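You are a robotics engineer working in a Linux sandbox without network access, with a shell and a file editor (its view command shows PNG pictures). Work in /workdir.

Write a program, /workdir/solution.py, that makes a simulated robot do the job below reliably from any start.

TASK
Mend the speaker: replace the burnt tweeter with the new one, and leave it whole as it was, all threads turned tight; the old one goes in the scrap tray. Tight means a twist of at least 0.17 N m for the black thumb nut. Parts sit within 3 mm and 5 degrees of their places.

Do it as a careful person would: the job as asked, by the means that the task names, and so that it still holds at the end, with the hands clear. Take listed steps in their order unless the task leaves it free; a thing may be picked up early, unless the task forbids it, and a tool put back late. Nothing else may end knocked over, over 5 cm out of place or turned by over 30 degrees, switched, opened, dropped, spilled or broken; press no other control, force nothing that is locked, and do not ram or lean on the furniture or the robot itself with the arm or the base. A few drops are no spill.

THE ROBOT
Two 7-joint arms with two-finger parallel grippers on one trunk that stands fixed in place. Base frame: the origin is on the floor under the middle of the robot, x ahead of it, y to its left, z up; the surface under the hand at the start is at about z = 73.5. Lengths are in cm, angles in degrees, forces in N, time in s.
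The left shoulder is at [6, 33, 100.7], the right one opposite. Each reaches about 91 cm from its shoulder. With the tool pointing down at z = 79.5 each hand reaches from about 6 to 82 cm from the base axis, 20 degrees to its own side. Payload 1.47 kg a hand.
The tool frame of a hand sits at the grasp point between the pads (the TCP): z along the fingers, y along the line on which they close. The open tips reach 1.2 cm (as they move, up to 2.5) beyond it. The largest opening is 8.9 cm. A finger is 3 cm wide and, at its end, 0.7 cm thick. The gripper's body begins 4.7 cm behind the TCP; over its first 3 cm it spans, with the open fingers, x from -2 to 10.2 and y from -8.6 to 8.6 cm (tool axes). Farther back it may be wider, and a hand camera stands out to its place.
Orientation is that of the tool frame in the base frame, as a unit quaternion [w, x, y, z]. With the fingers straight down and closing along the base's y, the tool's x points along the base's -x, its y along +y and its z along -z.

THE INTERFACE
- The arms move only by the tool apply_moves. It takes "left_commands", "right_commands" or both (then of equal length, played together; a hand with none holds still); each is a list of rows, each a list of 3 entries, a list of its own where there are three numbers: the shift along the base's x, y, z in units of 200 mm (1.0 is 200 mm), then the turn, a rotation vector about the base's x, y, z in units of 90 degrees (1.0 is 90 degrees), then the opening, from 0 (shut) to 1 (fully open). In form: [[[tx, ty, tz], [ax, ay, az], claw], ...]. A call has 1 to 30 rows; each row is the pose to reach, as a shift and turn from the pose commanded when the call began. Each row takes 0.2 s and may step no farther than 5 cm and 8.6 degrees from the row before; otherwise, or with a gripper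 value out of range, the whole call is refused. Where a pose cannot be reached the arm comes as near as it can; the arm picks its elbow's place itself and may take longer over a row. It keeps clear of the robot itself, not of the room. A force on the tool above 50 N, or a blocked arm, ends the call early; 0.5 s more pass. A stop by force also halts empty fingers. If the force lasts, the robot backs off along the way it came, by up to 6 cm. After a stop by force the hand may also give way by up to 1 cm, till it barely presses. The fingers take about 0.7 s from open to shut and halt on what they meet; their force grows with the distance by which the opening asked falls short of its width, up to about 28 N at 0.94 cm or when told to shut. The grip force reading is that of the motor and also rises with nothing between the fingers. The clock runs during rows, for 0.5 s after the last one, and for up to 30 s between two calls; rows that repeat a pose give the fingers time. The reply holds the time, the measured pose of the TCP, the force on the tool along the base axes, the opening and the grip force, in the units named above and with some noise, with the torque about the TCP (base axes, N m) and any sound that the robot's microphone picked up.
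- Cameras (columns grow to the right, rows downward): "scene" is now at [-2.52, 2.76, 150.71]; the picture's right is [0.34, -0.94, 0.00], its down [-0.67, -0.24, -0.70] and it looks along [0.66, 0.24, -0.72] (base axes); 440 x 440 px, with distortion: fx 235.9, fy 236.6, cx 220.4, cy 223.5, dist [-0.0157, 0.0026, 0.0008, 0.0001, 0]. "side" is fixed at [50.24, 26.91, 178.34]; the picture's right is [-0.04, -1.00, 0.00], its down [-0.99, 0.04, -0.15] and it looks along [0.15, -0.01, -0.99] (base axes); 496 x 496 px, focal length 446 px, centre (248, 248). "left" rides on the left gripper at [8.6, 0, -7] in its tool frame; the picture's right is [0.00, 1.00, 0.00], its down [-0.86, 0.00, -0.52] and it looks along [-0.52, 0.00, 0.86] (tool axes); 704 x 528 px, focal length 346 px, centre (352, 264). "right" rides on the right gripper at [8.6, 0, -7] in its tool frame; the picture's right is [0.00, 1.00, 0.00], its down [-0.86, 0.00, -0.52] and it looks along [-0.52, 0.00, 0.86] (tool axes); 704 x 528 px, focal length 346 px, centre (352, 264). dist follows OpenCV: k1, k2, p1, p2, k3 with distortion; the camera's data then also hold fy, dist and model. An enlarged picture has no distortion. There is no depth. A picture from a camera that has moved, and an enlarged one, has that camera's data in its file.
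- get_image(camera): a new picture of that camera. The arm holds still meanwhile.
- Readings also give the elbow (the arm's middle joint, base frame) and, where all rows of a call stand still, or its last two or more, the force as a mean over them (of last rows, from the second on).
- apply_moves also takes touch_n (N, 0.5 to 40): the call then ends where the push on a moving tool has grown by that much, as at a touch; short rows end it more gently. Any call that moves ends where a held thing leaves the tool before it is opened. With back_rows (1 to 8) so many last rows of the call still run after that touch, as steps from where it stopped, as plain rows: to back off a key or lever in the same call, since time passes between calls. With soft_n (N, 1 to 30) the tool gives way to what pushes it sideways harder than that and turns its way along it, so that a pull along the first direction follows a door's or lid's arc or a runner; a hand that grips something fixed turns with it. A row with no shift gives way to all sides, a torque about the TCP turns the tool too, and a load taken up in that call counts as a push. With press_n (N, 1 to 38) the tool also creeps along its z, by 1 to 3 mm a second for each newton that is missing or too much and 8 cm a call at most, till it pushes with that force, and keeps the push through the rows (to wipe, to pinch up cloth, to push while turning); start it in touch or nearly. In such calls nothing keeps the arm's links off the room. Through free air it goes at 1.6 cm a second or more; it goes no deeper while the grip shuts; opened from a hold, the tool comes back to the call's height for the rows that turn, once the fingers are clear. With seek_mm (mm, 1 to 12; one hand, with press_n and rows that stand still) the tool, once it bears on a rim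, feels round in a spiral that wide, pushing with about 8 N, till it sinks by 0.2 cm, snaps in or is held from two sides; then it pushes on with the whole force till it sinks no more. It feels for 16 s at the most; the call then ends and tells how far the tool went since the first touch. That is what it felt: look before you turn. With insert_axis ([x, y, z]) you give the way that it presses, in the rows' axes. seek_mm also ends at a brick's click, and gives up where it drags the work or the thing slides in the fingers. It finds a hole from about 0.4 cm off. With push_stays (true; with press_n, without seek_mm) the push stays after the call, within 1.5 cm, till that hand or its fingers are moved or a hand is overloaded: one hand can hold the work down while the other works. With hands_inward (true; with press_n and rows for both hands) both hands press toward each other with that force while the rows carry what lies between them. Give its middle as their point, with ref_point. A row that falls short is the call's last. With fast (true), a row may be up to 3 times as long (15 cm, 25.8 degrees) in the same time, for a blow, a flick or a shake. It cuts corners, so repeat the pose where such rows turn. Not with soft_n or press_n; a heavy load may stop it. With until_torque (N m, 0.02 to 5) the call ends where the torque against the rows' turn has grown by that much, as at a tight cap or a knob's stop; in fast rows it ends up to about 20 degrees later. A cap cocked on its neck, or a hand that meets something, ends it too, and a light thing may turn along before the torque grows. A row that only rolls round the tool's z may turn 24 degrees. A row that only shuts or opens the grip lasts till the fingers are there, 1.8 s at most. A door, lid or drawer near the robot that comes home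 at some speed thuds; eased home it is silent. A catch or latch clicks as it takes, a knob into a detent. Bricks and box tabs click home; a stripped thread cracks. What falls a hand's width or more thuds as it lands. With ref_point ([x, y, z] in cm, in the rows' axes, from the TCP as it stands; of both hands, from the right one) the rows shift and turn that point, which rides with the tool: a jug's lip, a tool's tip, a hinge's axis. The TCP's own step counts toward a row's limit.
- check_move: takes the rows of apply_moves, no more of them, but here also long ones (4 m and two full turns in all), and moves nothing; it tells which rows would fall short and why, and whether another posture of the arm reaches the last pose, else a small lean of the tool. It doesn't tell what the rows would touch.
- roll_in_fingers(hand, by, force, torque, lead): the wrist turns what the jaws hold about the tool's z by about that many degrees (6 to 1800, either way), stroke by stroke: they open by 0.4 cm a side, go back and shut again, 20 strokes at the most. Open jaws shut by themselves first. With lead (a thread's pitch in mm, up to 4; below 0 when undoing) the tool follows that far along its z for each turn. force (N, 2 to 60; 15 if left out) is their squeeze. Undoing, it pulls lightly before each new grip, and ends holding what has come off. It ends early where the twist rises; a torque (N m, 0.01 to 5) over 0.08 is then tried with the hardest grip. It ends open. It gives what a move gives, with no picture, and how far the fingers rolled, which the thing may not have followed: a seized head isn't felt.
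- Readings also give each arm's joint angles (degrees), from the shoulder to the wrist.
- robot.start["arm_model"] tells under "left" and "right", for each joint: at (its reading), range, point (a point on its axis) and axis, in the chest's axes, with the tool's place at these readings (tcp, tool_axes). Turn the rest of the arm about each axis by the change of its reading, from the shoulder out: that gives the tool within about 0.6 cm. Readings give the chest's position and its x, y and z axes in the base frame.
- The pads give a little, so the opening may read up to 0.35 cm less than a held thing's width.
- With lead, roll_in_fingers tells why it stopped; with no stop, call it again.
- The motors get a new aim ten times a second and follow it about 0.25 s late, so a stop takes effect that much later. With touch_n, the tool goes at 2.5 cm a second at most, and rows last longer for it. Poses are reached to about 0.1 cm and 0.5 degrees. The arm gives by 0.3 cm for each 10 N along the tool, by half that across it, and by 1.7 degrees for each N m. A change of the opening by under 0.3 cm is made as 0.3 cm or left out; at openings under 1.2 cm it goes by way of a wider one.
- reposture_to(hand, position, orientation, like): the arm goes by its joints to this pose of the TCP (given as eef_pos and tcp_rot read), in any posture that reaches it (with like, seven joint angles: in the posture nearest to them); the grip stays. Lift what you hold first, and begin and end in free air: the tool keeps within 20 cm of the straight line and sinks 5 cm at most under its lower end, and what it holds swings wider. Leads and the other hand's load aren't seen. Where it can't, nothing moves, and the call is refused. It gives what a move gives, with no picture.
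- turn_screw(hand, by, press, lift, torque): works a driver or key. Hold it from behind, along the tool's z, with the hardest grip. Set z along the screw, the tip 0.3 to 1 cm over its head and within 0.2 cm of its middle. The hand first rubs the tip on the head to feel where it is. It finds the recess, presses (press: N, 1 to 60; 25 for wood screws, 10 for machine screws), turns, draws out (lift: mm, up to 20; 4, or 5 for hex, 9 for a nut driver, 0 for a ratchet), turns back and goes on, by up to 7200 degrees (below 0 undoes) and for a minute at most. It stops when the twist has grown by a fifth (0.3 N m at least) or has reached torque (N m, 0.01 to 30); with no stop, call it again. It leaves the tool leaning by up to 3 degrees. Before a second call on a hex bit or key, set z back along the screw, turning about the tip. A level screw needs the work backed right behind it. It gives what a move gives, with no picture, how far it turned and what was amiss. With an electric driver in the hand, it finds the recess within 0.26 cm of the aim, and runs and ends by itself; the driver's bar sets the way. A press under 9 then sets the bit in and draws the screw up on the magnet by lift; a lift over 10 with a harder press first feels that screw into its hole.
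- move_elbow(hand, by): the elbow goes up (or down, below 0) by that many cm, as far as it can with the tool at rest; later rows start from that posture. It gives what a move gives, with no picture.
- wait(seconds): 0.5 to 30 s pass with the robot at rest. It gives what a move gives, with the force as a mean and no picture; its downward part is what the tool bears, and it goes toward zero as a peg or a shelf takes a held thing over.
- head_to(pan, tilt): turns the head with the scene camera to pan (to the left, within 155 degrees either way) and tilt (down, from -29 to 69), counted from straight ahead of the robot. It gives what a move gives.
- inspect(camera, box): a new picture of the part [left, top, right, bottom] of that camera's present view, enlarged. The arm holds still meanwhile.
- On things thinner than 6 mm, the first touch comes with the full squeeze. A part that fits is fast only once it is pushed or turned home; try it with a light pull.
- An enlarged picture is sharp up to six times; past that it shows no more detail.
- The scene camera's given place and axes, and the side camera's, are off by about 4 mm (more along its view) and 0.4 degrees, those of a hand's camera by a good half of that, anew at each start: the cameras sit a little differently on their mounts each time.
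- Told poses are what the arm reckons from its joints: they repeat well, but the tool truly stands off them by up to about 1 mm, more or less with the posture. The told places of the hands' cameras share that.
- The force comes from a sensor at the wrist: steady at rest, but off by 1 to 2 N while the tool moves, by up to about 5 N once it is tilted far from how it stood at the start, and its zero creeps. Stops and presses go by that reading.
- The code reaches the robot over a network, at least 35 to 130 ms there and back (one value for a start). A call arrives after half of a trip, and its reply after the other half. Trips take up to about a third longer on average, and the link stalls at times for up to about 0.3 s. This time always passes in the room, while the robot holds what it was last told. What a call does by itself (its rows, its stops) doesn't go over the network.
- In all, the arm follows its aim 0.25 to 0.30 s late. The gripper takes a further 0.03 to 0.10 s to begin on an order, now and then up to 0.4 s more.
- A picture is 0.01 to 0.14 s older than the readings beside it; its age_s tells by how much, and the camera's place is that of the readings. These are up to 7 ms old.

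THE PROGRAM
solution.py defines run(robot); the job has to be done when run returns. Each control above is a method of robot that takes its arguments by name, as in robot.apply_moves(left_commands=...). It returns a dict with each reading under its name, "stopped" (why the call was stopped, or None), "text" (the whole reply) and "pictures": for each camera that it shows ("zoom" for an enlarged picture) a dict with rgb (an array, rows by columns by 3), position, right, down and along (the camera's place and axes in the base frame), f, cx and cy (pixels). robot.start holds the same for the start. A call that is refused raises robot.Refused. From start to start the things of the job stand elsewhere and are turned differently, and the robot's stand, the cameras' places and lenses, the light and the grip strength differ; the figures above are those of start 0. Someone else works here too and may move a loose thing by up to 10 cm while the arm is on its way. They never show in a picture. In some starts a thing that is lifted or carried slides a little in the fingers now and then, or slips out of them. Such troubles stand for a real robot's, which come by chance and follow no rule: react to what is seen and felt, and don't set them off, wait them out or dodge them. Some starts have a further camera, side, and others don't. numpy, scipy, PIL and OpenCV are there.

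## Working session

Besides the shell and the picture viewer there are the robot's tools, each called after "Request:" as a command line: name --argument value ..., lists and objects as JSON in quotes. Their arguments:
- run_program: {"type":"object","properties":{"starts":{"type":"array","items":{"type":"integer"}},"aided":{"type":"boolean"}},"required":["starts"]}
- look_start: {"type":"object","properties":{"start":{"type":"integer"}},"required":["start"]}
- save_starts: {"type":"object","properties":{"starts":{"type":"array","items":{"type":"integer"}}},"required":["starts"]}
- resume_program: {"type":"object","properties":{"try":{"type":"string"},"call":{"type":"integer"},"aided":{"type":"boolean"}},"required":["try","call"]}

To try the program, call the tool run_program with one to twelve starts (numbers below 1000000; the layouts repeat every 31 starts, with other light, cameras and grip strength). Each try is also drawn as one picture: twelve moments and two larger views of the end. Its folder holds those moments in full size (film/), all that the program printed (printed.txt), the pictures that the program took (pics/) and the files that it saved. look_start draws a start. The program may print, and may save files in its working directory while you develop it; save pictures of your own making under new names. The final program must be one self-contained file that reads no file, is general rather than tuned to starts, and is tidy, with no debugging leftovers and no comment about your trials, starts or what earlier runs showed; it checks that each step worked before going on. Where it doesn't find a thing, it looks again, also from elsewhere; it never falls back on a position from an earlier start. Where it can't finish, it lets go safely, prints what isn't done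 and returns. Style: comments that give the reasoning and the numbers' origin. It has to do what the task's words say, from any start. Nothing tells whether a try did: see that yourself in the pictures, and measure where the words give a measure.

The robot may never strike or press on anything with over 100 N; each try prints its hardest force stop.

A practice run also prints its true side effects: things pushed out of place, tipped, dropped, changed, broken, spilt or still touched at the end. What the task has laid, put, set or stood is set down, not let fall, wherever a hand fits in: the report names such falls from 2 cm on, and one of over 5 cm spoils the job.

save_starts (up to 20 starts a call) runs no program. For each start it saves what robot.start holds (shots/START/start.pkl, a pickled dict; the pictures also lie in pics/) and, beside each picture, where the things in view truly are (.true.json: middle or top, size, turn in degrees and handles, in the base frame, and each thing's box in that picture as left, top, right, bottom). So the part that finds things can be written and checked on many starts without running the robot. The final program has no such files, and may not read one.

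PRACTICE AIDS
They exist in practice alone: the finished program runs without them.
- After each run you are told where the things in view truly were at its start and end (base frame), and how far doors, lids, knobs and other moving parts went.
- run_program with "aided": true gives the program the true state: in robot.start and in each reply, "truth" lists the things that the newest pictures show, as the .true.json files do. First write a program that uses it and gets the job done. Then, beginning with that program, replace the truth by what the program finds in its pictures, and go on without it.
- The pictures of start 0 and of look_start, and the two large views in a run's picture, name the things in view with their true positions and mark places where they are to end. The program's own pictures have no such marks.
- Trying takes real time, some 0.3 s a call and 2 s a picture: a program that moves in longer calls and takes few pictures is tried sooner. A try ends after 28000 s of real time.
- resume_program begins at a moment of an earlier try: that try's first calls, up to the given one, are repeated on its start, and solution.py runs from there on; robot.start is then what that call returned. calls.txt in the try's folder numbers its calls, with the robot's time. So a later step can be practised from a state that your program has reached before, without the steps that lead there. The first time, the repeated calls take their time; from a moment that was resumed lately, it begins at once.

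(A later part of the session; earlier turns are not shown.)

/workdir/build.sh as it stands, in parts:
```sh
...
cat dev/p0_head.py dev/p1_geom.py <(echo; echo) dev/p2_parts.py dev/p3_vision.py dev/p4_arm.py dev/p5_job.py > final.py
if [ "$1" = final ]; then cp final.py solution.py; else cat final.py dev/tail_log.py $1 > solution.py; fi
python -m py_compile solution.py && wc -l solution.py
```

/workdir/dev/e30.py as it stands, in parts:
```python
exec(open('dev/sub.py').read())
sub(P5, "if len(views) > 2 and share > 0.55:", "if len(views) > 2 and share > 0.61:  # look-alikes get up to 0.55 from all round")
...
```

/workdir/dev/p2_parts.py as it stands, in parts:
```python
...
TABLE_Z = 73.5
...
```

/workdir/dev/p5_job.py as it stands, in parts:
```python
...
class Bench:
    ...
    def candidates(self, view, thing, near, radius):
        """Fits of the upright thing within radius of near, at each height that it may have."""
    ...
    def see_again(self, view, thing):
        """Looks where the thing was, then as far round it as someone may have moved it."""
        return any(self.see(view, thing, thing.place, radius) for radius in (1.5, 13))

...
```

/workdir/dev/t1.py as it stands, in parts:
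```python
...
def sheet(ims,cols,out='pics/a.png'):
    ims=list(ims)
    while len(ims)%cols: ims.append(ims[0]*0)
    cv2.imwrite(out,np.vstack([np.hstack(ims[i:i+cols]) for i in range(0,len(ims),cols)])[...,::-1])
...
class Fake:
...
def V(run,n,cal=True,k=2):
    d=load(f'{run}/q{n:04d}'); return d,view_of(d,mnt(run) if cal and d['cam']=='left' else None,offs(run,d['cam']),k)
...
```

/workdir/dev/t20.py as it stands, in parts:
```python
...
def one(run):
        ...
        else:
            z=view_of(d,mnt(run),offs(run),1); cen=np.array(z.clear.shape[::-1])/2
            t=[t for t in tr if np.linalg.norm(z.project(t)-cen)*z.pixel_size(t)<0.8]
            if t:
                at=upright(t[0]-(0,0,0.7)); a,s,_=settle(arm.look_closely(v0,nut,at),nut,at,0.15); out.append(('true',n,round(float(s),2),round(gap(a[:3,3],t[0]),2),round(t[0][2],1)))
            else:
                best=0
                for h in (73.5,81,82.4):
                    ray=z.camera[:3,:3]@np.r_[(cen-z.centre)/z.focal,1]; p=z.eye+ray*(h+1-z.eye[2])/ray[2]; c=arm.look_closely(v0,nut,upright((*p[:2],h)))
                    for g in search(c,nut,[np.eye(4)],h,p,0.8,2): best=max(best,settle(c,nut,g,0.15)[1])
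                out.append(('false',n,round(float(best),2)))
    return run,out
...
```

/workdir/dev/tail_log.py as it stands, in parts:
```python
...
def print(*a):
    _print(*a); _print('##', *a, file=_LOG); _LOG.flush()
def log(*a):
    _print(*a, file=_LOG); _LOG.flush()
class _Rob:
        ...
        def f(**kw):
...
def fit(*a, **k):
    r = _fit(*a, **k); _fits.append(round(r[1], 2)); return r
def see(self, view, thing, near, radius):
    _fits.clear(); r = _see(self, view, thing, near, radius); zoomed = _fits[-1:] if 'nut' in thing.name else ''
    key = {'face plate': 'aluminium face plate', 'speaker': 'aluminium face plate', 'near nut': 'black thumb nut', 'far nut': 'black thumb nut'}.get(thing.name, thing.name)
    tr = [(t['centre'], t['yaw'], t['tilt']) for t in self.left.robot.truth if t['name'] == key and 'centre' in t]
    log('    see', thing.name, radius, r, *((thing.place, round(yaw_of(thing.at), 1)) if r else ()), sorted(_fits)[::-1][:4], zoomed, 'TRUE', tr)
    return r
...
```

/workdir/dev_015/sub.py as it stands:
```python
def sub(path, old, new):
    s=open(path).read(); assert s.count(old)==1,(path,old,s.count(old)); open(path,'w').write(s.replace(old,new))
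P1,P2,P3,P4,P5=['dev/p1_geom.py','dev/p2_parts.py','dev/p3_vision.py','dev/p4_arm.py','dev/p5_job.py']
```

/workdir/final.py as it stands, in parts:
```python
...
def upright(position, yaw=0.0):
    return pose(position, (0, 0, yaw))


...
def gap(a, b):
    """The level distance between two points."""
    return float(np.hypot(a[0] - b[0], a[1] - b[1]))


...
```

```bash
cd /workdir && cat dev/t1.py && cat > dev/t30.py <<'EOF'
exec(open('dev/t1.py').read())
import re
from multiprocessing import Pool
def one(run):
    out=[]; fs=[int(f[-8:-4]) for f in sorted(glob.glob(f'runs/{run}/q*.pkl'))]
    lines=open(f'runs/{run}/log.txt').read().split('\n'); n=None; seen=set()
    rng=np.random.default_rng(0)
    for l in lines:
        m=re.match(r'(\d+) get_image',l)
        if m: n=int(m[1])
        if l.startswith('    see scrap tray 1.5') and n not in seen:
            seen.add(n)
            d,v=V(run,n); tr=[t for t in d['truth'] if t['name']=='scrap tray' and 'centre' in t]
            if not tr or d['cam']!='left': continue
            b=Bench(Fake(d['last'])); b.speaker.at=upright((0,0,-100)); t=b.tray; c=np.array([*tr[0]['centre'][:2],TABLE_Z]); y=tr[0]['yaw']+90
            t.at=upright(c,y); r=b.candidates(v,t,c,1.5); true=round(float(r[0][1]),2) if r else 0
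            fal=[]
            for k in range(6):
                a=k*np.pi/2 if k<4 else rng.uniform(0,6.3); dd=rng.uniform(2.5,6)
                t.at=upright(c+dd*np.array([np.cos(a),np.sin(a),0]),y)
                r=[x for x in b.candidates(v,t,t.place,1.5) if gap(x[0][:3,3],c)>1]
                fal.append(max([round(float(x[1]),2) for x in r],default=0))
            out.append((true,max(fal)))
    return run,out
if __name__=='__main__':
    with Pool(2) as p:
        for run,out in p.imap(one,[r[5:] for r in sorted(glob.glob('runs/'+sys.argv[1]))]): print(run,out,flush=True)
EOF
OMP_NUM_THREADS=1 timeout 500 python dev/t30.py '01[59]_start*'
```

```text
import sys,pickle,glob,json,time
exec(open('final.py').read())
np.set_printoptions(precision=3,suppress=True,linewidth=200)
def load(pat):
    d=pickle.load(open(sorted(glob.glob('runs/'+pat+'*'))[0],'rb'))
    if 'jpg' in d['pic']: d['pic']['rgb']=cv2.imdecode(d['pic'].pop('jpg'),1)
    return d
def rect(v,at,z,hx,hy,res):
    g=level_grid((-hx,-hy),(hx,hy),res,z); return v.sample(v.rgb,v.project(apply(at,g)))
def draw(v,thing,at,size=300,pad=10):
    e,bd=thing.showing(at,v.eye); p=v.project(apply(at,e[:,:3])); lo=p.min(0)-pad; hi=p.max(0)+pad; s=size/(hi-lo).max()
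    im=cv2.warpAffine(v.rgb,np.array([[s,0,-lo[0]*s],[0,s,-lo[1]*s]]),(size,size),flags=cv2.INTER_CUBIC)
    im=np.clip((np.clip(im,0,255)/255)**0.7*255,0,255).astype(np.uint8)
    for q,b_ in zip((p-lo)*s,bd): cv2.circle(im,(int(round(q[0])),int(round(q[1]))),1,(0,255,0) if b_ else (255,255,0),-1)
    return im
def sheet(ims,cols,out='pics/a.png'):
    ims=list(ims)
    while len(ims)%cols: ims.append(ims[0]*0)
    cv2.imwrite(out,np.vstack([np.hstack(ims[i:i+cols]) for i in range(0,len(ims),cols)])[...,::-1])
def tool(d):
    h=d['cam']; q=d['last'][h+'_tcp_rot']; m=np.eye(4); m[:3,:3]=Rotation.from_quat([*q[1:],q[0]]).as_matrix(); m[:3,3]=d['last'][h+'_eef_pos']; return m
class Fake:
    def __init__(s,last): s.start=last
def view_of(d,mount=None,off=(0,0,0),k=2):
    a=Arm(Fake(d['last']),d['cam']); a.mount=mount; a.offsets=[np.array(off,float)]
    return View(d['pic'],a,max(1,d['pic']['f']/345.6/k))
def mapim(b,v):
    im=v.sample(v.rgb,v.project(b.table.grid)).astype(np.uint8); m=im.copy(); m[b.table.bare]=(0,200,0)
    return cv2.resize(np.hstack([im,m]).transpose(1,0,2)[::-1,::-1],None,fx=2,fy=2,interpolation=cv2.INTER_NEAREST)
def offs(run,cam='left'):
    import os
    o=[]
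    for f in sorted(glob.glob(f'runs/{run}/q*.pkl')):
        d=pickle.load(open(f,'rb'))
        if d['cam']==cam and d['pic']['f']<400: o.append(d['pic']['position']-apply(tool(d),CAMERA))
    return np.mean(o,0)
def mnt(run):
    try: return pickle.load(open(f'runs/{run}/cal.pkl','rb'))[0]
    except FileNotFoundError: return None
import functools; offs=functools.cache(offs)
def V(run,n,cal=True,k=2):
    d=load(f'{run}/q{n:04d}'); return d,view_of(d,mnt(run) if cal and d['cam']=='left' else None,offs(run,d['cam']),k)
def over(v,edges,at,gain=8):
    pts,ac,px,w,_=match_edges(v,edges,at,4.0); q=v.project(apply(at,pts)); o=((q-px)*ac).sum(1)
    im=v.rgb.astype(np.uint8).copy()
    for p,oo,ww,a in zip(q,o,w,ac):
        c=(0,255,0) if abs(oo)<1 and ww>0.5 else (255,0,255) if ww>0.5 else (255,255,0)
        cv2.circle(im,tuple(np.round(p).astype(int)),1,c,-1); cv2.line(im,tuple(np.round(p).astype(int)),tuple(np.round(p-a*oo*gain).astype(int)),c,1)
    return im
015_start1 [(0.88, 0.6), (0.84, 0.45), (0.98, 0.48)]
015_start10 [(0.89, 0.62), (0.95, 0.54), (0.75, 0.55), (0.9, 0.67)]
015_start11 [(0.93, 0.52), (0.7, 0.31), (0.82, 0.52), (0.97, 0.49)]
015_start19 [(0.7, 0.37), (0.89, 0.52)]
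015_start22 [(0.87, 0.58), (0.86, 0.51), (0.94, 0.44)]
015_start3 [(0.71, 0.34), (0.87, 0.52), (0.82, 0.48), (0.92, 0.56)]
015_start30 [(0.89, 0.54), (0.87, 0.38), (0.81, 0.61), (0.91, 0.6)]
015_start4 [(0.91, 0.6), (0.81, 0.54), (0.81, 0.6)]
015_start5 [(0.54, 0), (0.96, 0.55), (0.8, 0.48), (0.73, 0.35)]
015_start6 [(0.89, 0.58), (0.87, 0.37), (0.84, 0.53), (0.81, 0.55)]
015_start7 [(0.82, 0.57), (0.65, 0.35), (0.88, 0.65), (0.82, 0.4), (0.98, 0.56)]
015_start9 [(0.93, 0.56), (0.91, 0.67), (0.8, 0.65), (0.8, 0.45), (0.93, 0.59)]
019_start12 [(0.94, 0.52), (0.71, 0.36)]
019_start2 [(0.94, 0.58), (0.73, 0.36), (0.8, 0.54), (0.8, 0.54), (0.81, 0.4)]
019_start3 [(0.71, 0.37), (0.92, 0.57), (0.79, 0.55), (0.67, 0.58)]
019_start4 [(0.34, 0), (0.34, 0), (0.9, 0.58), (0.86, 0.66), (0.78, 0.56), (0.68, 0.37)]
019_start6 [(0.89, 0.58), (0.89, 0.38), (0.85, 0.53), (0.88, 0.56)]
019_start7 [(0.79, 0.54), (0.84, 0.61)]
```

```bash
cd /workdir && grep -n -B1 "see scrap tray" runs/019_start4/log.txt | cut -c1-190 | head -40
```

```text
4-    see speaker 42 True [62.62 22.37 81.  ] 25.8 [np.float32(0.99), np.float32(0.99), np.float32(0.99), np.float32(0.74)]  TRUE [([62.8, 22.6, 81.7], -64.0, 0)]
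5:    see scrap tray 42 True [65.67 39.22 73.5 ] -0.2 [np.float32(0.96), np.float32(0.95), np.float32(0.79), np.float32(0.78)]  TRUE []
--
210-    held [-0.17 -0.02  1.41] [0.18 0.   0.98] [np.float32(0.88), np.float32(0.88), np.float32(0.88)]
211:    see scrap tray 1.5 False [np.float32(0.34), np.float32(0.16), np.float32(0.09)]  TRUE [([66.0, 39.5, 74.7], -90.0, 0)]
212:    see scrap tray 13 False [np.float32(0.27), np.float32(0.25), np.float32(0.16), np.float32(0.11)]  TRUE [([66.0, 39.5, 74.7], -90.0, 0)]
--
251-    held [-0.72  0.01  2.27] [ 0.99  0.   -0.17] [np.float32(0.92), np.float32(0.92), np.float32(0.92)]
252:    see scrap tray 1.5 False [np.float32(0.25), np.float32(0.16), np.float32(0.13), np.float32(0.11)]  TRUE [([66.0, 39.5, 74.7], -90.0, 0)]
253:    see scrap tray 13 False [np.float32(0.34), np.float32(0.28), np.float32(0.21), np.float32(0.16)]  TRUE [([66.0, 39.5, 74.7], -90.0, 0)]
--
296-    held [0.04 0.01 2.75] [-0.  0. -1.] [np.float32(0.78), np.float32(0.78), np.float32(0.75)]
297:    see scrap tray 1.5 True [66.5  39.53 73.5 ] 0.3 [np.float32(0.75), np.float32(0.59), np.float32(0.5), np.float32(0.47)]  TRUE [([66.0, 39.5, 74.7], -90.0, 0)]
--
495-    held [-0.36  0.03  2.42] [ 0.82  0.   -0.57] [np.float32(0.94), np.float32(0.97)]
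496:    see scrap tray 1.5 True [66.46 39.55 73.5 ] 0.2 [np.float32(0.64), np.float32(0.61), np.float32(0.26), np.float32(0.2)]  TRUE [([66.0, 39.5, 74.7], -90.0, 0)]
--
523-    held [ 0.01 -0.01  2.56] [-0.  0. -1.] [np.float32(0.84), np.float32(0.84), np.float32(0.84)]
524:    see scrap tray 1.5 True [66.36 39.61 73.5 ] 0.1 [np.float32(0.88), np.float32(0.46), np.float32(0.34), np.float32(0.27)]  TRUE [([66.0, 39.5, 74.7], -90.0, 0)]
--
530-419 get_image look<scrap_burnt_tweeter
531:    see scrap tray 1.5 False [np.float32(0.62), np.float32(0.6), np.float32(0.41), np.float32(0.35)]  TRUE [([66.0, 39.5, 74.7], -90.0, 0)]
532:    see scrap tray 13 True [65.97 39.34 73.5 ] 0.2 [np.float32(0.63), np.float32(0.6), np.float32(0.48), np.float32(0.37)]  TRUE [([66.0, 39.5, 74.7], -90.0, 0)]
```

```bash
cd /workdir && cat > dev/e31.py <<'EOF'
exec(open('dev/sub.py').read())
sub(P5, """        return any(self.see(view, thing, thing.place, radius) for radius in (1.5, 13))""",
"""        # A tray that was moved along one of its walls would still half fit where it was.
        radii = [13] if thing is self.tray else [1.5, 13]
        return any(self.see(view, thing, thing.place, radius) for radius in radii)""")
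sub('dev/tail_log.py', "_fits.append(round(r[1], 2))", "_fits.append(round(float(r[1]), 2))")
EOF
python dev/e31.py && ./build.sh dev/x_slip.py && OMP_NUM_THREADS=1 timeout 560 python dev/t20.py '015_start*' | cut -c1-260
```

```text
1681 solution.pymultiprocessing.pool.RemoteTraceback: 
"""
Traceback (most recent call last):
  File "/workdir/dev/t20.py", line 30, in one
    at=upright(t[0]-(0,0,0.7)); a,s,_=settle(arm.look_closely(v0,nut,at),nut,at,0.15); out.append(('true',n,round(float(s),2),round(gap(a[:3,3],t[0]),2),round(t[0][2],1)))
                                             ~~~~~~~~~~~~~~~~^^^^^^^^^^^
  File "<string>", line 787, in look_closely
  File "<string>", line 300, in project
  File "<string>", line 34, in apply
ValueError: matmul: Input operand 1 has a mismatch in its core dimension 0, with gufunc signature (n?,k),(k,m?)->(n?,m?) (size 3 is different from 4)
"""

The above exception was the direct cause of the following exception:

Traceback (most recent call last):
  File "/workdir/dev/t20.py", line 40, in <module>
    for run,out in p.imap(one,[r[5:] for r in sorted(glob.glob('runs/'+sys.argv[1]))]):
                   ~~~~~~^^^^^^^^^^^^^^^^^^^^^^^^^^^^^^^^^^^^^^^^^^^^^^^^^^^^^^^^^^^^^
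ValueError: matmul: Input operand 1 has a mismatch in its core dimension 0, with gufunc signature (n?,k),(k,m?)->(n?,m?) (size 3 is different from 4)
```

```bash
cd /workdir && sed -i 's/arm.look_closely(v0,nut,at)/arm.look_closely(v0,nut,nut.corners(at))/; s/arm.look_closely(v0,nut,upright((\*p\[:2\],h)))/arm.look_closely(v0,nut,nut.corners(upright((*p[:2],h))))/' dev/t20.py && OMP_NUM_THREADS=1 timeout 560 python dev/t20.py '015_start*' | cut -c1-260
```

```text
015_start1 true [0.71, 0.73, 0.74, 0.74, 0.74, 0.74, 0.75] maxerr 0.16 false [0.78, 0.79, 0.81]
    held [(0.88, 3, 180.0, 0.07), (0.78, 3, 180.0, 0.1), (0.89, 3, 179.9, 0.08), (0.81, 3, 179.9, 0.07), (0.82, 3, 180.0, 0.01)]
015_start10 true [0.68, 0.69, 0.71, 0.72, 0.72, 0.72, 0.72] maxerr 0.13 false [0.76, 0.77, 0.78, 0.79]
    held [(0.88, 3, 179.9, 0.12), (0.78, 3, 179.9, 0.03), (0.86, 3, 179.7, 0.09), (0.85, 3, 180.0, 0.05)]
015_start11 true [0.72, 0.72, 0.75, 0.76, 0.79, 0.79, 0.79] maxerr 0.09 false [0.3]
    held [(0.85, 3, 179.9, 0.11), (0.79, 3, 179.9, 0.09), (0.83, 3, 180.0, 0.05), (0.84, 3, 179.7, 0.06)]
015_start19 true [0.72, 0.76, 0.78, 0.79, 0.8, 0.81, 0.82] maxerr 0.14 false []
    held [(0.79, 3, 179.9, 0.05), (0.75, 3, 179.5, 0.17), (0.81, 3, 179.8, 0.12)]
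015_start22 true [0.28, 0.72, 0.75, 0.76, 0.79, 0.79, 0.8] maxerr 0.08 false []
    held [(0.77, 3, 179.8, 0.07), (0.91, 3, 179.6, 0.12), (0.86, 3, 179.9, 0.08), (0.8, 3, 180.0, 0.09)]
015_start3 true [0.74, 0.74, 0.75, 0.75, 0.76, 0.78, 0.79] maxerr 0.19 false []
    held [(0.83, 3, 179.8, 0.12), (0.75, 3, 180.0, 0.16), (0.84, 3, 179.7, 0.16), (0.83, 3, 179.8, 0.14)]
015_start30 true [0.7, 0.73, 0.74, 0.76, 0.77, 0.78, 0.78] maxerr 0.09 false []
    held [(0.82, 3, 179.9, 0.07), (0.73, 3, 179.9, 0.02), (0.86, 3, 179.6, 0.06), (0.83, 3, 179.9, 0.11)]
015_start4 true [0.56, 0.7, 0.71, 0.71, 0.72, 0.72, 0.72] maxerr 0.09 false [0.37, 0.71, 0.73, 0.76]
    held [(0.9, 3, 179.9, 0.06), (0.82, 3, 180.0, 0.04), (0.88, 3, 179.9, 0.06)]
015_start5 true [0.72, 0.73, 0.74, 0.74, 0.76, 0.77, 0.77] maxerr 0.09 false []
    held [(0.82, 3, 179.8, 0.06), (0.84, 3, 179.9, 0.05), (0.77, 3, 179.9, 0.07), (0.81, 3, 179.9, 0.03)]
015_start6 true [0.71, 0.72, 0.73, 0.73, 0.74, 0.74, 0.74] maxerr 0.09 false [0.77]
    held [(0.74, 3, 179.9, 0.04), (0.85, 3, 179.9, 0.04), (0.85, 3, 179.6, 0.08), (0.82, 3, 179.9, 0.04)]
015_start7 true [0.76, 0.77, 0.78, 0.78, 0.78, 0.79, 0.79] maxerr 0.18 false []
    held [(0.87, 3, 180.0, 0.09), (0.85, 3, 179.9, 0.12), (0.86, 3, 179.6, 0.09), (0.79, 3, 180.0, 0.11)]
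015_start9 true [0.7, 0.75, 0.76, 0.76, 0.77, 0.79, 0.8] maxerr 0.16 false []
    held [(0.84, 3, 179.8, 0.07), (0.78, 3, 179.9, 0.06), (0.81, 3, 179.7, 0.18), (0.78, 3, 179.8, 0.13)]
```

```bash
cd /workdir && cat > dev/t31.py <<'EOF'
import sys; sys.argv=['x']; __name__='m'
exec(open('dev/t20.py').read())
ims=[]
for run in ['015_start1','015_start22','015_start4']:
    _,out=one(run)
    for o in out:
        if o[0]=='false' and o[2]>0.5 or o[0]=='true' and o[2]<0.6:
            d,_=V(run,o[1]); print(run,o,d['tag'],[t.get('centre') for t in d['truth'] if 'nut' in t['name']])
            ims.append(cv2.resize(d['pic']['rgb'],(250,250)))
sheet(ims,5)
EOF
OMP_NUM_THREADS=1 timeout 560 python dev/t31.py
```

```text
015_start1 ('false', 333, 0.78) look_closely<see<see<check_down<screw_on [[58.6, -7.2, 74.2], [65.0, 29.4, 83.1]]
015_start1 ('false', 368, 0.79) look_closely<see<see<check_down<screw_on [[58.6, -7.2, 74.2], [64.9, 29.4, 83.1]]
015_start1 ('false', 469, 0.81) look_closely<see<see<check_down<screw_on [[58.6, -7.2, 74.2], [64.9, 29.5, 83.1]]
015_start22 ('true', 208, 0.28, 0.02, np.float64(74.2)) look_closely<see<see<see_again<set_aside [[69.1, 51.5, 74.2], [61.5, -2.6, 74.2]]
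015_start4 ('true', 197, 0.56, 0.05, np.float64(74.2)) look_closely<see<see<see_again<set_aside [[56.1, -4.1, 74.2], [67.1, 51.0, 74.2]]
015_start4 ('false', 329, 0.73) look_closely<see<see<check_down<screw_on [[56.1, -4.1, 74.2], [66.8, 24.6, 83.1]]
015_start4 ('false', 397, 0.76) look_closely<see<see<check_down<screw_on [[56.1, -4.1, 74.2], [66.8, 24.6, 83.1]]
015_start4 ('false', 533, 0.71) look_closely<see<see<check_down<screw_on [[56.1, -4.1, 74.2], [66.8, 24.7, 83.1]]
```

View /workdir/pics/a.png

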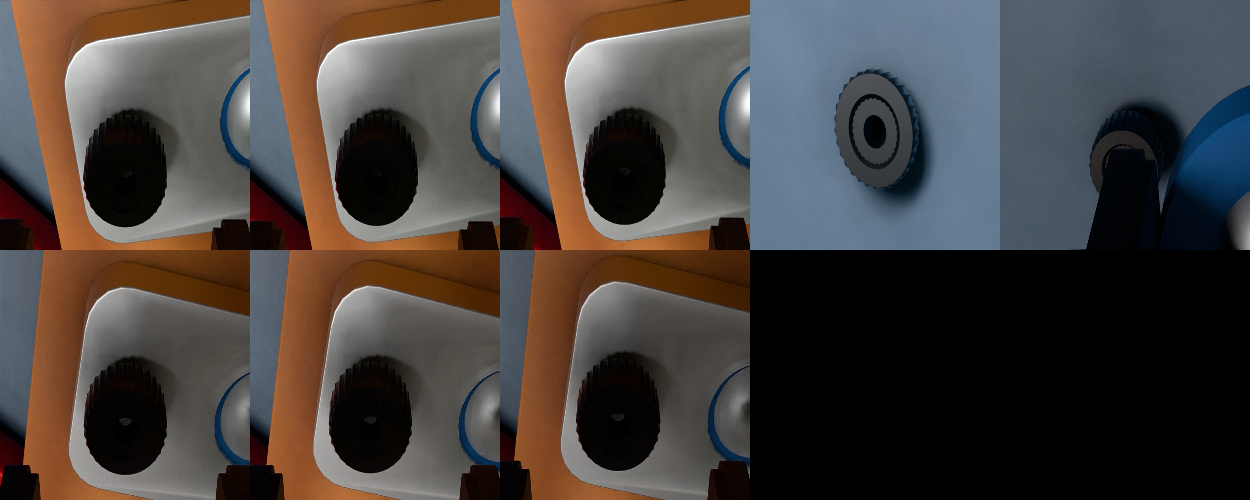

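Request:
run_program --starts '[6,7,12,5,9,19]' --aided true

```text
start 6: the program ran to its end; ended at 1838 s after 901 calls; force stops 0; side effects: none; picture: runs/020_start6/film.png
truly, at the start (base frame, cm): cherry wall speaker middle [71.0, 20.6, 78.3], turned -84.0 degrees; new tweeter middle [59.7, 1.7, 75.1], turned 116.0 degrees; aluminium face plate middle [70.3, 27.3, 81.7], turned -84.0 degrees; black thumb nut middle [65.8, 26.9, 83.1], turned -84.0 degrees; black thumb nut middle [74.7, 27.8, 83.1], turned -84.0 degrees; burnt tweeter middle [70.3, 27.3, 80.8], turned -84.0 degrees; scrap top [66.0, 44.5, 73.9], turned -90.0 degrees; scrap tray middle [66.0, 44.5, 74.7], turned -90.0 degrees
truly, at the end (base frame, cm): cherry wall speaker middle [70.9, 20.6, 78.3], turned -84.0 degrees; new tweeter middle [70.2, 27.3, 80.8], turned 79.0 degrees; aluminium face plate middle [70.2, 27.3, 81.7], turned -84.0 degrees; black thumb nut middle [65.7, 26.9, 83.1], turned 49.0 degrees; black thumb nut middle [74.7, 27.8, 83.1], turned 43.0 degrees; burnt tweeter middle [66.0, 44.6, 75.5], turned -73.0 degrees; scrap top [66.0, 44.5, 73.9], turned -90.0 degrees; scrap tray middle [66.0, 44.5, 74.7], turned -90.0 degrees
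Done: find the speaker, the tray and the new tweeter.
Done: measure the speaker.
Done: take off the near nut.
Done: take off the far nut.
Done: take off the face plate.
Done: put the burnt tweeter in the scrap tray.
SLIP new tweeter lift 0
Trouble: the new tweeter slipped out of the fingers.
Done: put the new tweeter in.
Done: put the face plate back.
SLIP far nut hover 0
Trouble: the far nut slipped out of the fingers.
Trouble: the far nut is nowhere to be seen.
Done: screw the far nut tight.
SLIP near nut lift 0
Trouble: the near nut slipped out of the fingers.
Done: screw the near nut tight.
Done: slide the speaker back.

start 7: the program ran to its end; ended at 1011 s after 546 calls; force stops 0; side effects: none; picture: runs/020_start7/film.png
truly, at the start (base frame, cm): cherry wall speaker middle [65.8, 5.5, 78.3], turned -102.0 degrees; new tweeter middle [57.1, -19.5, 75.1], turned -148.0 degrees; aluminium face plate middle [67.2, 12.2, 81.7], turned -102.0 degrees; black thumb nut middle [62.8, 13.1, 83.1], turned -102.0 degrees; black thumb nut middle [71.6, 11.2, 83.1], turned -102.0 degrees; burnt tweeter middle [67.2, 12.2, 80.8], turned -102.0 degrees; scrap top [66.0, 39.5, 73.9], turned -90.0 degrees
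truly, at the end (base frame, cm): cherry wall speaker middle [65.8, 5.5, 78.3], turned -102.0 degrees; new tweeter middle [67.2, 12.2, 80.8], turned -114.0 degrees; aluminium face plate middle [67.2, 12.2, 81.7], turned -102.0 degrees; black thumb nut middle [62.8, 13.1, 83.1], turned 80.0 degrees; black thumb nut middle [71.6, 11.3, 83.1], turned 99.0 degrees; burnt tweeter middle [66.0, 39.4, 75.5], turned -80.0 degrees; scrap top [66.0, 39.5, 73.9], turned -90.0 degrees; scrap tray middle [66.0, 39.5, 74.7], turned -90.0 degrees
Done: find the speaker, the tray and the new tweeter.
Done: measure the speaker.
SLIP near nut hover 0
Trouble: the near nut slipped out of the fingers.
Done: take off the near nut.
SLIP far nut lift 0
Trouble: the far nut slipped out of the fingers.
Done: take off the far nut.
SLIP face plate lift 0
Trouble: the face plate slipped out of the fingers.
Done: take off the face plate.
Done: put the burnt tweeter in the scrap tray.
Done: put the new tweeter in.
Done: put the face plate back.
Done: screw the far nut tight.
Done: screw the near nut tight.
Done: slide the speaker back.

start 12: the program ran to its end; ended at 5028 s after 2263 calls; force stops 0; side effects: none; picture: runs/020_start12/film.png
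truly, at the start (base frame, cm): cherry wall speaker middle [74.6, 19.6, 78.3], turned -64.0 degrees; new tweeter middle [75.2, -2.3, 75.1], turned 137.0 degrees; aluminium face plate middle [71.7, 25.7, 81.7], turned -64.0 degrees; black thumb nut middle [67.6, 23.7, 83.1], turned -64.0 degrees; black thumb nut middle [75.7, 27.7, 83.1], turned -64.0 degrees; burnt tweeter middle [71.7, 25.7, 80.8], turned -64.0 degrees; scrap top [71.0, 44.5, 73.9], turned -90.0 degrees; scrap tray middle [71.0, 44.5, 74.7], turned -90.0 degrees
truly, at the end (base frame, cm): cherry wall speaker middle [74.5, 19.6, 78.3], turned -64.0 degrees; new tweeter middle [71.5, 25.7, 80.8], turned -130.0 degrees; aluminium face plate middle [71.5, 25.7, 81.7], turned -64.0 degrees; black thumb nut middle [21.4, 3.8, 5.8], turned 75.0 degrees; black thumb nut middle [75.5, 27.7, 83.1], turned 44.0 degrees; burnt tweeter middle [70.9, 44.6, 75.5], turned -71.0 degrees; scrap top [71.1, 44.5, 73.9], turned -90.0 degrees
Done: find the speaker, the tray and the new tweeter.
Done: measure the speaker.
Done: take off the near nut.
SLIP far nut hover 45
Trouble: the far nut slipped out of the fingers.
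Done: take off the far nut.
Trouble: the face plate slipped out of the fingers.
SLIP face plate hover 0
Trouble: the face plate slipped out of the fingers.
Done: take off the face plate.
SLIP burnt tweeter hover 60
Trouble: the burnt tweeter slipped out of the fingers.
Trouble: the burnt tweeter slipped out of the fingers.
Trouble: the burnt tweeter slipped out of the fingers.
Done: put the burnt tweeter in the scrap tray.
Done: put the new tweeter in.
Done: put the face plate back.
Done: screw the far nut tight.
SLIP near nut hover 0
Trouble: the near nut slipped out of the fingers.
Trouble: the near nut doesn't come free.
Trouble: the near nut is nowhere to be seen.
Trouble: the near nut is nowhere to be seen.
Trouble: the near nut is nowhere to be seen.
Trouble: the near nut is nowhere to be seen.
Trouble: the near nut is nowhere to be seen.
Trouble: the near nut is nowhere to be seen.
Not done: screw the near nut tight; slide the speaker back

start 5: the program ran to its end; ended at 843 s after 486 calls; force stops 0; side effects: none; picture: runs/020_start5/film.png
truly, at the start (base frame, cm): cherry wall speaker middle [73.2, 12.6, 78.3], turned -91.0 degrees; new tweeter middle [63.5, -11.6, 75.1], turned 143.0 degrees; aluminium face plate middle [73.3, 19.4, 81.7], turned -91.0 degrees; black thumb nut middle [68.8, 19.5, 83.1], turned -91.0 degrees; black thumb nut middle [77.8, 19.4, 83.1], turned -91.0 degrees; burnt tweeter middle [73.3, 19.4, 80.8], turned -91.0 degrees; scrap top [71.0, 39.5, 73.9], turned -90.0 degrees
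truly, at the end (base frame, cm): cherry wall speaker middle [72.7, 13.0, 78.3], turned -89.0 degrees; new tweeter middle [72.6, 19.7, 80.8], turned -130.0 degrees; aluminium face plate middle [72.7, 19.8, 81.7], turned -90.0 degrees; black thumb nut middle [68.1, 19.8, 83.1], turned 32.0 degrees; black thumb nut middle [77.1, 19.9, 83.1], turned 48.0 degrees; burnt tweeter middle [71.0, 39.5, 75.5], turned -68.0 degrees; scrap top [71.0, 39.5, 73.9], turned -90.0 degrees; scrap tray middle [71.0, 39.5, 74.7], turned -90.0 degrees
Done: find the speaker, the tray and the new tweeter.
Done: measure the speaker.
Done: take off the near nut.
Done: take off the far nut.
SLIP face plate hover 0
Trouble: the face plate slipped out of the fingers.
Done: take off the face plate.
Done: put the burnt tweeter in the scrap tray.
SLIP new tweeter lift 0
Trouble: the new tweeter slipped out of the fingers.
Done: put the new tweeter in.
Done: put the face plate back.
Done: screw the far nut tight.
Done: screw the near nut tight.
Done: slide the speaker back.

start 9: the program ran to its end; ended at 847 s after 482 calls; force stops 0; side effects: none; picture: runs/020_start9/film.png
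truly, at the start (base frame, cm): cherry wall speaker middle [65.0, 1.2, 78.3], turned -117.0 degrees; new tweeter middle [58.5, -19.0, 75.1], turned 25.0 degrees; aluminium face plate middle [68.1, 7.3, 81.7], turned -117.0 degrees; black thumb nut middle [64.1, 9.3, 83.1], turned -117.0 degrees; black thumb nut middle [72.1, 5.3, 83.1], turned -117.0 degrees; burnt tweeter middle [68.1, 7.3, 80.8], turned -117.0 degrees; scrap top [66.0, 39.5, 73.9], turned -90.0 degrees; scrap tray middle [66.0, 39.5, 74.7], turned -90.0 degrees
truly, at the end (base frame, cm): cherry wall speaker middle [64.6, 1.8, 78.3], turned -115.0 degrees; new tweeter middle [67.5, 8.0, 80.8], turned 10.0 degrees; aluminium face plate middle [67.5, 7.9, 81.7], turned -115.0 degrees; black thumb nut middle [63.4, 9.9, 83.1], turned -25.0 degrees; black thumb nut middle [71.5, 6.0, 83.1], turned -23.0 degrees; burnt tweeter middle [66.0, 39.3, 75.5], turned -77.0 degrees; scrap top [66.0, 39.5, 73.9], turned -90.0 degrees; scrap tray middle [66.0, 39.5, 74.7], turned -90.0 degrees; leaflet middle [98.6, -12.0, 86.8], turned 90.0 degrees
Done: find the speaker, the tray and the new tweeter.
Done: measure the speaker.
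Done: take off the near nut.
Done: take off the far nut.
Done: take off the face plate.
Done: put the burnt tweeter in the scrap tray.
SLIP new tweeter lift 0
Trouble: the new tweeter slipped out of the fingers.
Done: put the new tweeter in.
SLIP face plate hover 0
Trouble: the face plate slipped out of the fingers.
Done: put the face plate back.
Done: screw the far nut tight.
Done: screw the near nut tight.
Done: slide the speaker back.

start 19: the program ran to its end; ended at 2556 s after 1238 calls; force stops 0; side effects: none; picture: runs/020_start19/film.png
truly, at the start (base frame, cm): cherry wall speaker middle [65.6, 8.4, 78.3], turned -85.0 degrees; new tweeter middle [77.9, -19.3, 75.1], turned -107.0 degrees; aluminium face plate middle [64.9, 15.2, 81.7], turned -85.0 degrees; black thumb nut middle [60.5, 14.8, 83.1], turned -85.0 degrees; black thumb nut middle [69.4, 15.6, 83.1], turned -85.0 degrees; burnt tweeter middle [64.9, 15.2, 80.8], turned -85.0 degrees; scrap top [66.0, 39.5, 73.9], turned -90.0 degrees; scrap tray middle [66.0, 39.5, 74.7], turned -90.0 degrees
truly, at the end (base frame, cm): cherry wall speaker middle [65.5, 8.4, 78.3], turned -84.0 degrees; new tweeter middle [64.8, 15.2, 80.8], turned -27.0 degrees; aluminium face plate middle [64.8, 15.2, 81.7], turned -84.0 degrees; black thumb nut middle [60.3, 14.8, 83.1], turned -166.0 degrees; black thumb nut middle [69.3, 15.6, 83.1], turned 18.0 degrees; burnt tweeter middle [66.0, 39.3, 75.5], turned -59.0 degrees; scrap top [66.0, 39.5, 73.9], turned -90.0 degrees; scrap tray middle [66.0, 39.5, 74.7], turned -90.0 degrees
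Done: find the speaker, the tray and the new tweeter.
Done: measure the speaker.
SLIP near nut lift 0
Trouble: the near nut slipped out of the fingers.
Trouble: the near nut is nowhere to be seen.
Trouble: the near nut is nowhere to be seen.
Trouble: the near nut is nowhere to be seen.
Done: take off the near nut.
Done: take off the far nut.
Done: take off the face plate.
Done: put the burnt tweeter in the scrap tray.
SLIP new tweeter hover 0
Trouble: the new tweeter slipped out of the fingers.
Done: put the new tweeter in.
Trouble: the face plate slipped out of the fingers.
Done: put the face plate back.
SLIP far nut hover 0
Trouble: the far nut slipped out of the fingers.
Trouble: the far nut slipped out of the fingers.
Done: screw the far nut tight.
Done: screw the near nut tight.
Done: slide the speaker back.
```

```bash
cd /workdir && cat la.sh lg.sh && ./la.sh 020_start12 "SLIP.*near nut" 75 3 230
```

```text
#!/bin/bash
# la.sh run pattern lines
n=$(grep -n "$2" runs/$1/log.txt | head -1 | cut -d: -f1); n=$((n-${4:-0}))
tail -n +$n runs/$1/log.txt | sed 's/<_run_code//; s/follow<//; s/stopped in row/STOP/; s/(left hand): the force on the tool changed by as much as was asked.*/touch/; s/hardest press.*far: [0-9]*//; s/check_hold<check_hold/check_hold/' | cut -c1-${5:-220} | head -$3
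#!/bin/bash
# lg.sh run from to [width]
awk -v a=$2 -v b=$3 '{ if ($1 ~ /^[0-9]+$/) n=$1; if (n>=a && n<=b) print }' runs/$1/log.txt | sed 's/<_run_code//; s/follow<//; s/stopped in row/STOP/; s/(left hand): the force on the tool changed by as much as was asked.*/touch/' | cut -c1-${4:-210}
595 t1115.2 move<travel<line_up<start_nut l [61.55, 0.94, 88.05] f-44.8 l0.0 F [0.4, 0.0, 0.1] T -0.03 w 2.38 g 28.0
596 t1118.2 move<travel<line_up<start_nut l [67.56, 23.66, 88.08] f36.1 l0.0 F [0.2, -0.3, -0.3] T -0.03 w 2.38 g 28.5
597 t1119.2 move<travel<line_up<start_nut l [67.6, 23.63, 87.55] f36.6 l0.0 F [0.0, 0.0, -0.1] T -0.02 w 2.38 g 28.1
SLIP 597 near nut hover 0
598 t1120.2 move<slip<check_hold<line_up l [67.57, 23.64, 88.33] f36.6 l0.0 F [0.2, -0.1, -0.4] T -0.02 w 2.38 g 27.9
599 t1121.2 move<slip<check_hold<line_up l [66.74, 22.87, 88.38] f36.6 l0.0 F [0.2, -0.2, -0.4] T -0.02 w 2.38 g 28.0
600 t1123.0 slip<check_hold<line_up<start_nut<screw_on l [66.74, 22.86, 88.37] f36.6 l0.0 F [0.2, -0.1, -0.3] T -0.02 w 3.89 g 0.1 heard: thud, thud, thud
601 t1124.0 set_claw<slip<check_hold<line_up<start_nut l [66.74, 22.87, 88.37] f36.6 l0.0 F [0.2, 0.0, -0.3] T -0.02 w 0.0 g 22.5
## Trouble: the near nut slipped out of the fingers.
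602 t1125.0 set_claw<back_off l [66.74, 22.87, 88.37] f36.6 l0.0 F [0.1, 0.0, -0.2] T -0.02 w 1.48 g 0.1
603 t1126.3 move<rise<unfold<look_out l [66.76, 22.81, 94.01] f36.6 l0.1 F [0.0, -0.3, -0.4] T -0.02 w 1.48 g 0.1
604 t1127.9 unfold<look_out<find_fallen<hunt<approach<pick_up l [61.17, 23.8, 95.98] f-9.4 l20.2 F [0.1, 0.7, -0.3] T -0.06 w 1.48 g 0.0 elbow [13.5, 31.8, 129.51] [8.9, 4.7, 0.6, 119.7, -0.4, 35.4, 0.5]
605 get_image look<look_out<find_fallen<hunt<approach<pick_up
    see speaker 1.5 True [71.64 25.66 81.  ] 25.9 [0.99, 0.99, 0.99, 0.99]  TRUE [([71.6, 25.7, 81.7], -64.0, 0)]
606 inspect look_closely<find_fallen<hunt<approach<pick_up<pick_up
    any_way 1 [([71.0, 25.2, 85.4], 176, 0.74), ([71.0, 25.3, 84.2], 5, 0.69), ([66.7, 22.1, 82.0], 85, 0.69), ([70.8, 24.9, 83.7], 30, 0.71)]
607 t1140.1 move<travel<measure<measure l [71.0, 25.26, 89.95] f-96.8 l0.4 F [0.1, 0.0, -0.4] T -0.02 w 1.48 g 0.1
608 get_image look<measure<measure<find_fallen<hunt<approach
609 inspect look_closely<measure<measure<find_fallen<hunt<approach
610 t1142.8 move<travel<measure<measure l [71.06, 25.23, 90.09] f-36.8 l0.1 F [0.5, -0.2, -0.3] T -0.03 w 1.48 g 0.0
611 get_image look<measure<measure<find_fallen<hunt<approach
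612 inspect look_closely<measure<measure<find_fallen<hunt<approach
613 t1145.4 move<travel<measure<measure l [71.02, 25.27, 89.96] f23.3 l0.1 F [0.2, -0.1, 0.2] T -0.02 w 1.48 g 0.1
614 get_image look<measure<measure<find_fallen<hunt<approach
615 inspect look_closely<measure<measure<find_fallen<hunt<approach
616 t1148.0 move<travel<measure<measure l [71.0, 25.24, 90.0] f83.1 l0.2 F [0.3, 0.0, -0.3] T -0.02 w 1.48 g 0.2
617 get_image look<measure<measure<find_fallen<hunt<approach
618 inspect look_closely<measure<measure<find_fallen<hunt<approach
    any_way 5 [([71.9, 25.9, 82.6], 161, 0.56), ([71.8, 25.8, 81.0], 5, 0.44), ([71.9, 26.4, 80.6], 21, 0.41), ([71.9, 26.1, 80.1], 4, 0.41)]
    measure near nut False [66.77 22.9  85.6 ] 0.0 TRUE [([21.4, 3.8, 5.8], 75.0, 90), ([75.7, 27.7, 83.1], 44.0, 0)]
619 t1170.1 move<travel<measure<measure l [66.93, 22.16, 90.06] f-92.3 l0.4 F [-0.1, -0.2, -0.1] T -0.02 w 1.48 g 0.1
620 t1171.1 move<travel<measure<measure l [66.68, 21.99, 90.07] f-100.1 l0.2 F [0.2, 0.0, -0.5] T -0.02 w 1.48 g 0.0
621 get_image look<measure<measure<find_fallen<hunt<approach
622 inspect look_closely<measure<measure<find_fallen<hunt<approach
623 t1173.8 move<travel<measure<measure l [66.75, 22.08, 89.98] f-40.2 l0.0 F [0.4, -0.2, -0.5] T -0.02 w 1.48 g 0.0
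624 get_image look<measure<measure<find_fallen<hunt<approach
625 inspect look_closely<measure<measure<find_fallen<hunt<approach
626 t1176.4 move<travel<measure<measure l [66.76, 22.05, 89.96] f19.6 l0.2 F [0.0, 0.0, -0.3] T -0.02 w 1.48 g 0.1
627 get_image look<measure<measure<find_fallen<hunt<approach
628 inspect look_closely<measure<measure<find_fallen<hunt<approach
629 t1179.1 move<travel<measure<measure l [66.77, 22.04, 89.98] f79.8 l0.1 F [0.2, -0.1, -0.2] T -0.02 w 1.48 g 0.0
630 get_image look<measure<measure<find_fallen<hunt<approach
631 inspect look_closely<measure<measure<find_fallen<hunt<approach
    any_way 5 [([66.7, 22.0, 82.0], 85, 0.31), ([66.8, 22.0, 81.6], 89, 0.32), ([66.7, 21.9, 80.4], 87, 0.3), ([67.4, 21.4, 80.6], 28, 0.3)]
    measure near nut False [66.77 22.9  85.6 ] 0.0 TRUE [([21.4, 3.8, 5.8], 75.0, 90), ([75.7, 27.7, 83.1], 44.0, 0)]
632 t1200.3 move<travel<measure<measure l [71.72, 26.36, 90.07] f-96.0 l0.2 F [0.3, -0.2, -0.2] T -0.02 w 1.48 g 0.1
633 t1201.1 move<travel<measure<measure l [71.67, 26.32, 90.05] f-95.8 l0.2 F [0.0, 0.1, -0.1] T -0.02 w 1.48 g 0.0
634 get_image look<measure<measure<find_fallen<hunt<approach
635 inspect look_closely<measure<measure<find_fallen<hunt<approach
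636 t1203.8 move<travel<measure<measure l [71.66, 26.29, 90.01] f-36.0 l0.2 F [-0.1, -0.3, -0.3] T -0.03 w 1.48 g 0.2
637 get_image look<measure<measure<find_fallen<hunt<approach
638 inspect look_closely<measure<measure<find_fallen<hunt<approach
639 t1206.4 move<travel<measure<measure l [71.61, 26.37, 90.02] f24.4 l0.2 F [0.4, 0.3, 0.0] T -0.02 w 1.48 g 0.1
640 get_image look<measure<measure<find_fallen<hunt<approach
641 inspect look_closely<measure<measure<find_fallen<hunt<approach
642 t1209.1 move<travel<measure<measure l [71.7, 26.3, 90.07] f84.2 l0.0 F [-0.4, -0.2, 0.1] T -0.02 w 1.48 g 0.1
643 get_image look<measure<measure<find_fallen<hunt<approach
644 inspect look_closely<measure<measure<find_fallen<hunt<approach
    any_way 5 [([71.9, 25.9, 82.6], 161, 0.52), ([71.6, 25.8, 83.0], 173, 0.47), ([71.7, 25.5, 81.0], 10, 0.46), ([72.0, 26.4, 80.5], 21, 0.42)]
    measure near nut False [66.77 22.9  85.6 ] 0.0 TRUE [([21.4, 3.8, 5.8], 75.0, 90), ([75.7, 27.7, 83.1], 44.0, 0)]
645 t1224.2 move<rise<unfold<look_out l [71.67, 26.31, 93.99] f84.2 l0.0 F [0.0, -0.1, -0.4] T -0.02 w 1.48 g 0.2
646 t1226.6 unfold<look_out<find_fallen<hunt<approach<pick_up l [61.04, 34.68, 96.02] f1.7 l20.0 F [0.0, 0.2, 0.0] T -0.04 w 1.48 g 0.2 elbow [12.93, 33.09, 129.7] [0.6, 3.3, -2.4, 121.3, 0.0, 35.5, 0.1]
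647 get_image look<look_out<find_fallen<hunt<approach<pick_up
    see speaker 1.5 True [71.67 25.65 81.  ] 25.8 [0.99, 0.99, 0.99, 0.99]  TRUE [([71.6, 25.7, 81.7], -64.0, 0)]
648 inspect look_closely<find_fallen<hunt<approach<pick_up<pick_up
    any_way 1 [([69.1, 32.3, 81.1], 79, 0.69), ([64.1, 44.0, 79.5], 93, 0.66), ([70.4, 43.2, 80.9], 179, 0.7), ([70.4, 43.2, 80.9], 179, 0.7)]
649 t1243.4 unfold<look_out<find_fallen<hunt<approach<pick_up l [61.42, 13.01, 95.98] f-20.0 l20.0 F [0.1, -0.1, -0.3] T -0.02 w 1.48 g 0.2 elbow [16.59, 31.91, 128.5] [-7.7, 11.6, 29.0, 112.5, -9.3, 37.6, 6.3]
650 get_image look<look_out<find_fallen<hunt<approach<pick_up
    see speaker 1.5 True [71.66 25.63 81.  ] 25.9 [0.95, 0.95, 0.95, 0.95]  TRUE [([71.6, 25.7, 81.7], -64.0, 0)]
651 inspect look_closely<find_fallen<hunt<approach<pick_up<pick_up
    any_way 1 [([69.4, 7.6, 84.0], 84, 0.6), ([73.4, 11.3, 83.9], 96, 0.45), ([69.4, 7.5, 83.6], 86, 0.49), ([70.3, 15.0, 82.6], 78, 0.42)]
652 t1257.9 unfold<look_out<find_fallen<hunt<approach<pick_up l [73.13, 23.72, 95.97] f-8.0 l19.6 F [0.0, -0.2, -0.4] T -0.02 w 1.48 g 0.0 elbow [23.9, 30.59, 124.4] [7.6, 27.2, 0.3, 88.2, 0.0, 45.0, -0.1]
653 get_image look<look_out<find_fallen<hunt<approach<pick_up
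    see speaker 1.5 True [71.73 25.65 81.  ] 25.8 [0.98, 0.98, 0.97, 0.97]  TRUE [([71.6, 25.7, 81.7], -64.0, 0)]
654 inspect look_closely<find_fallen<hunt<approach<pick_up<pick_up
```

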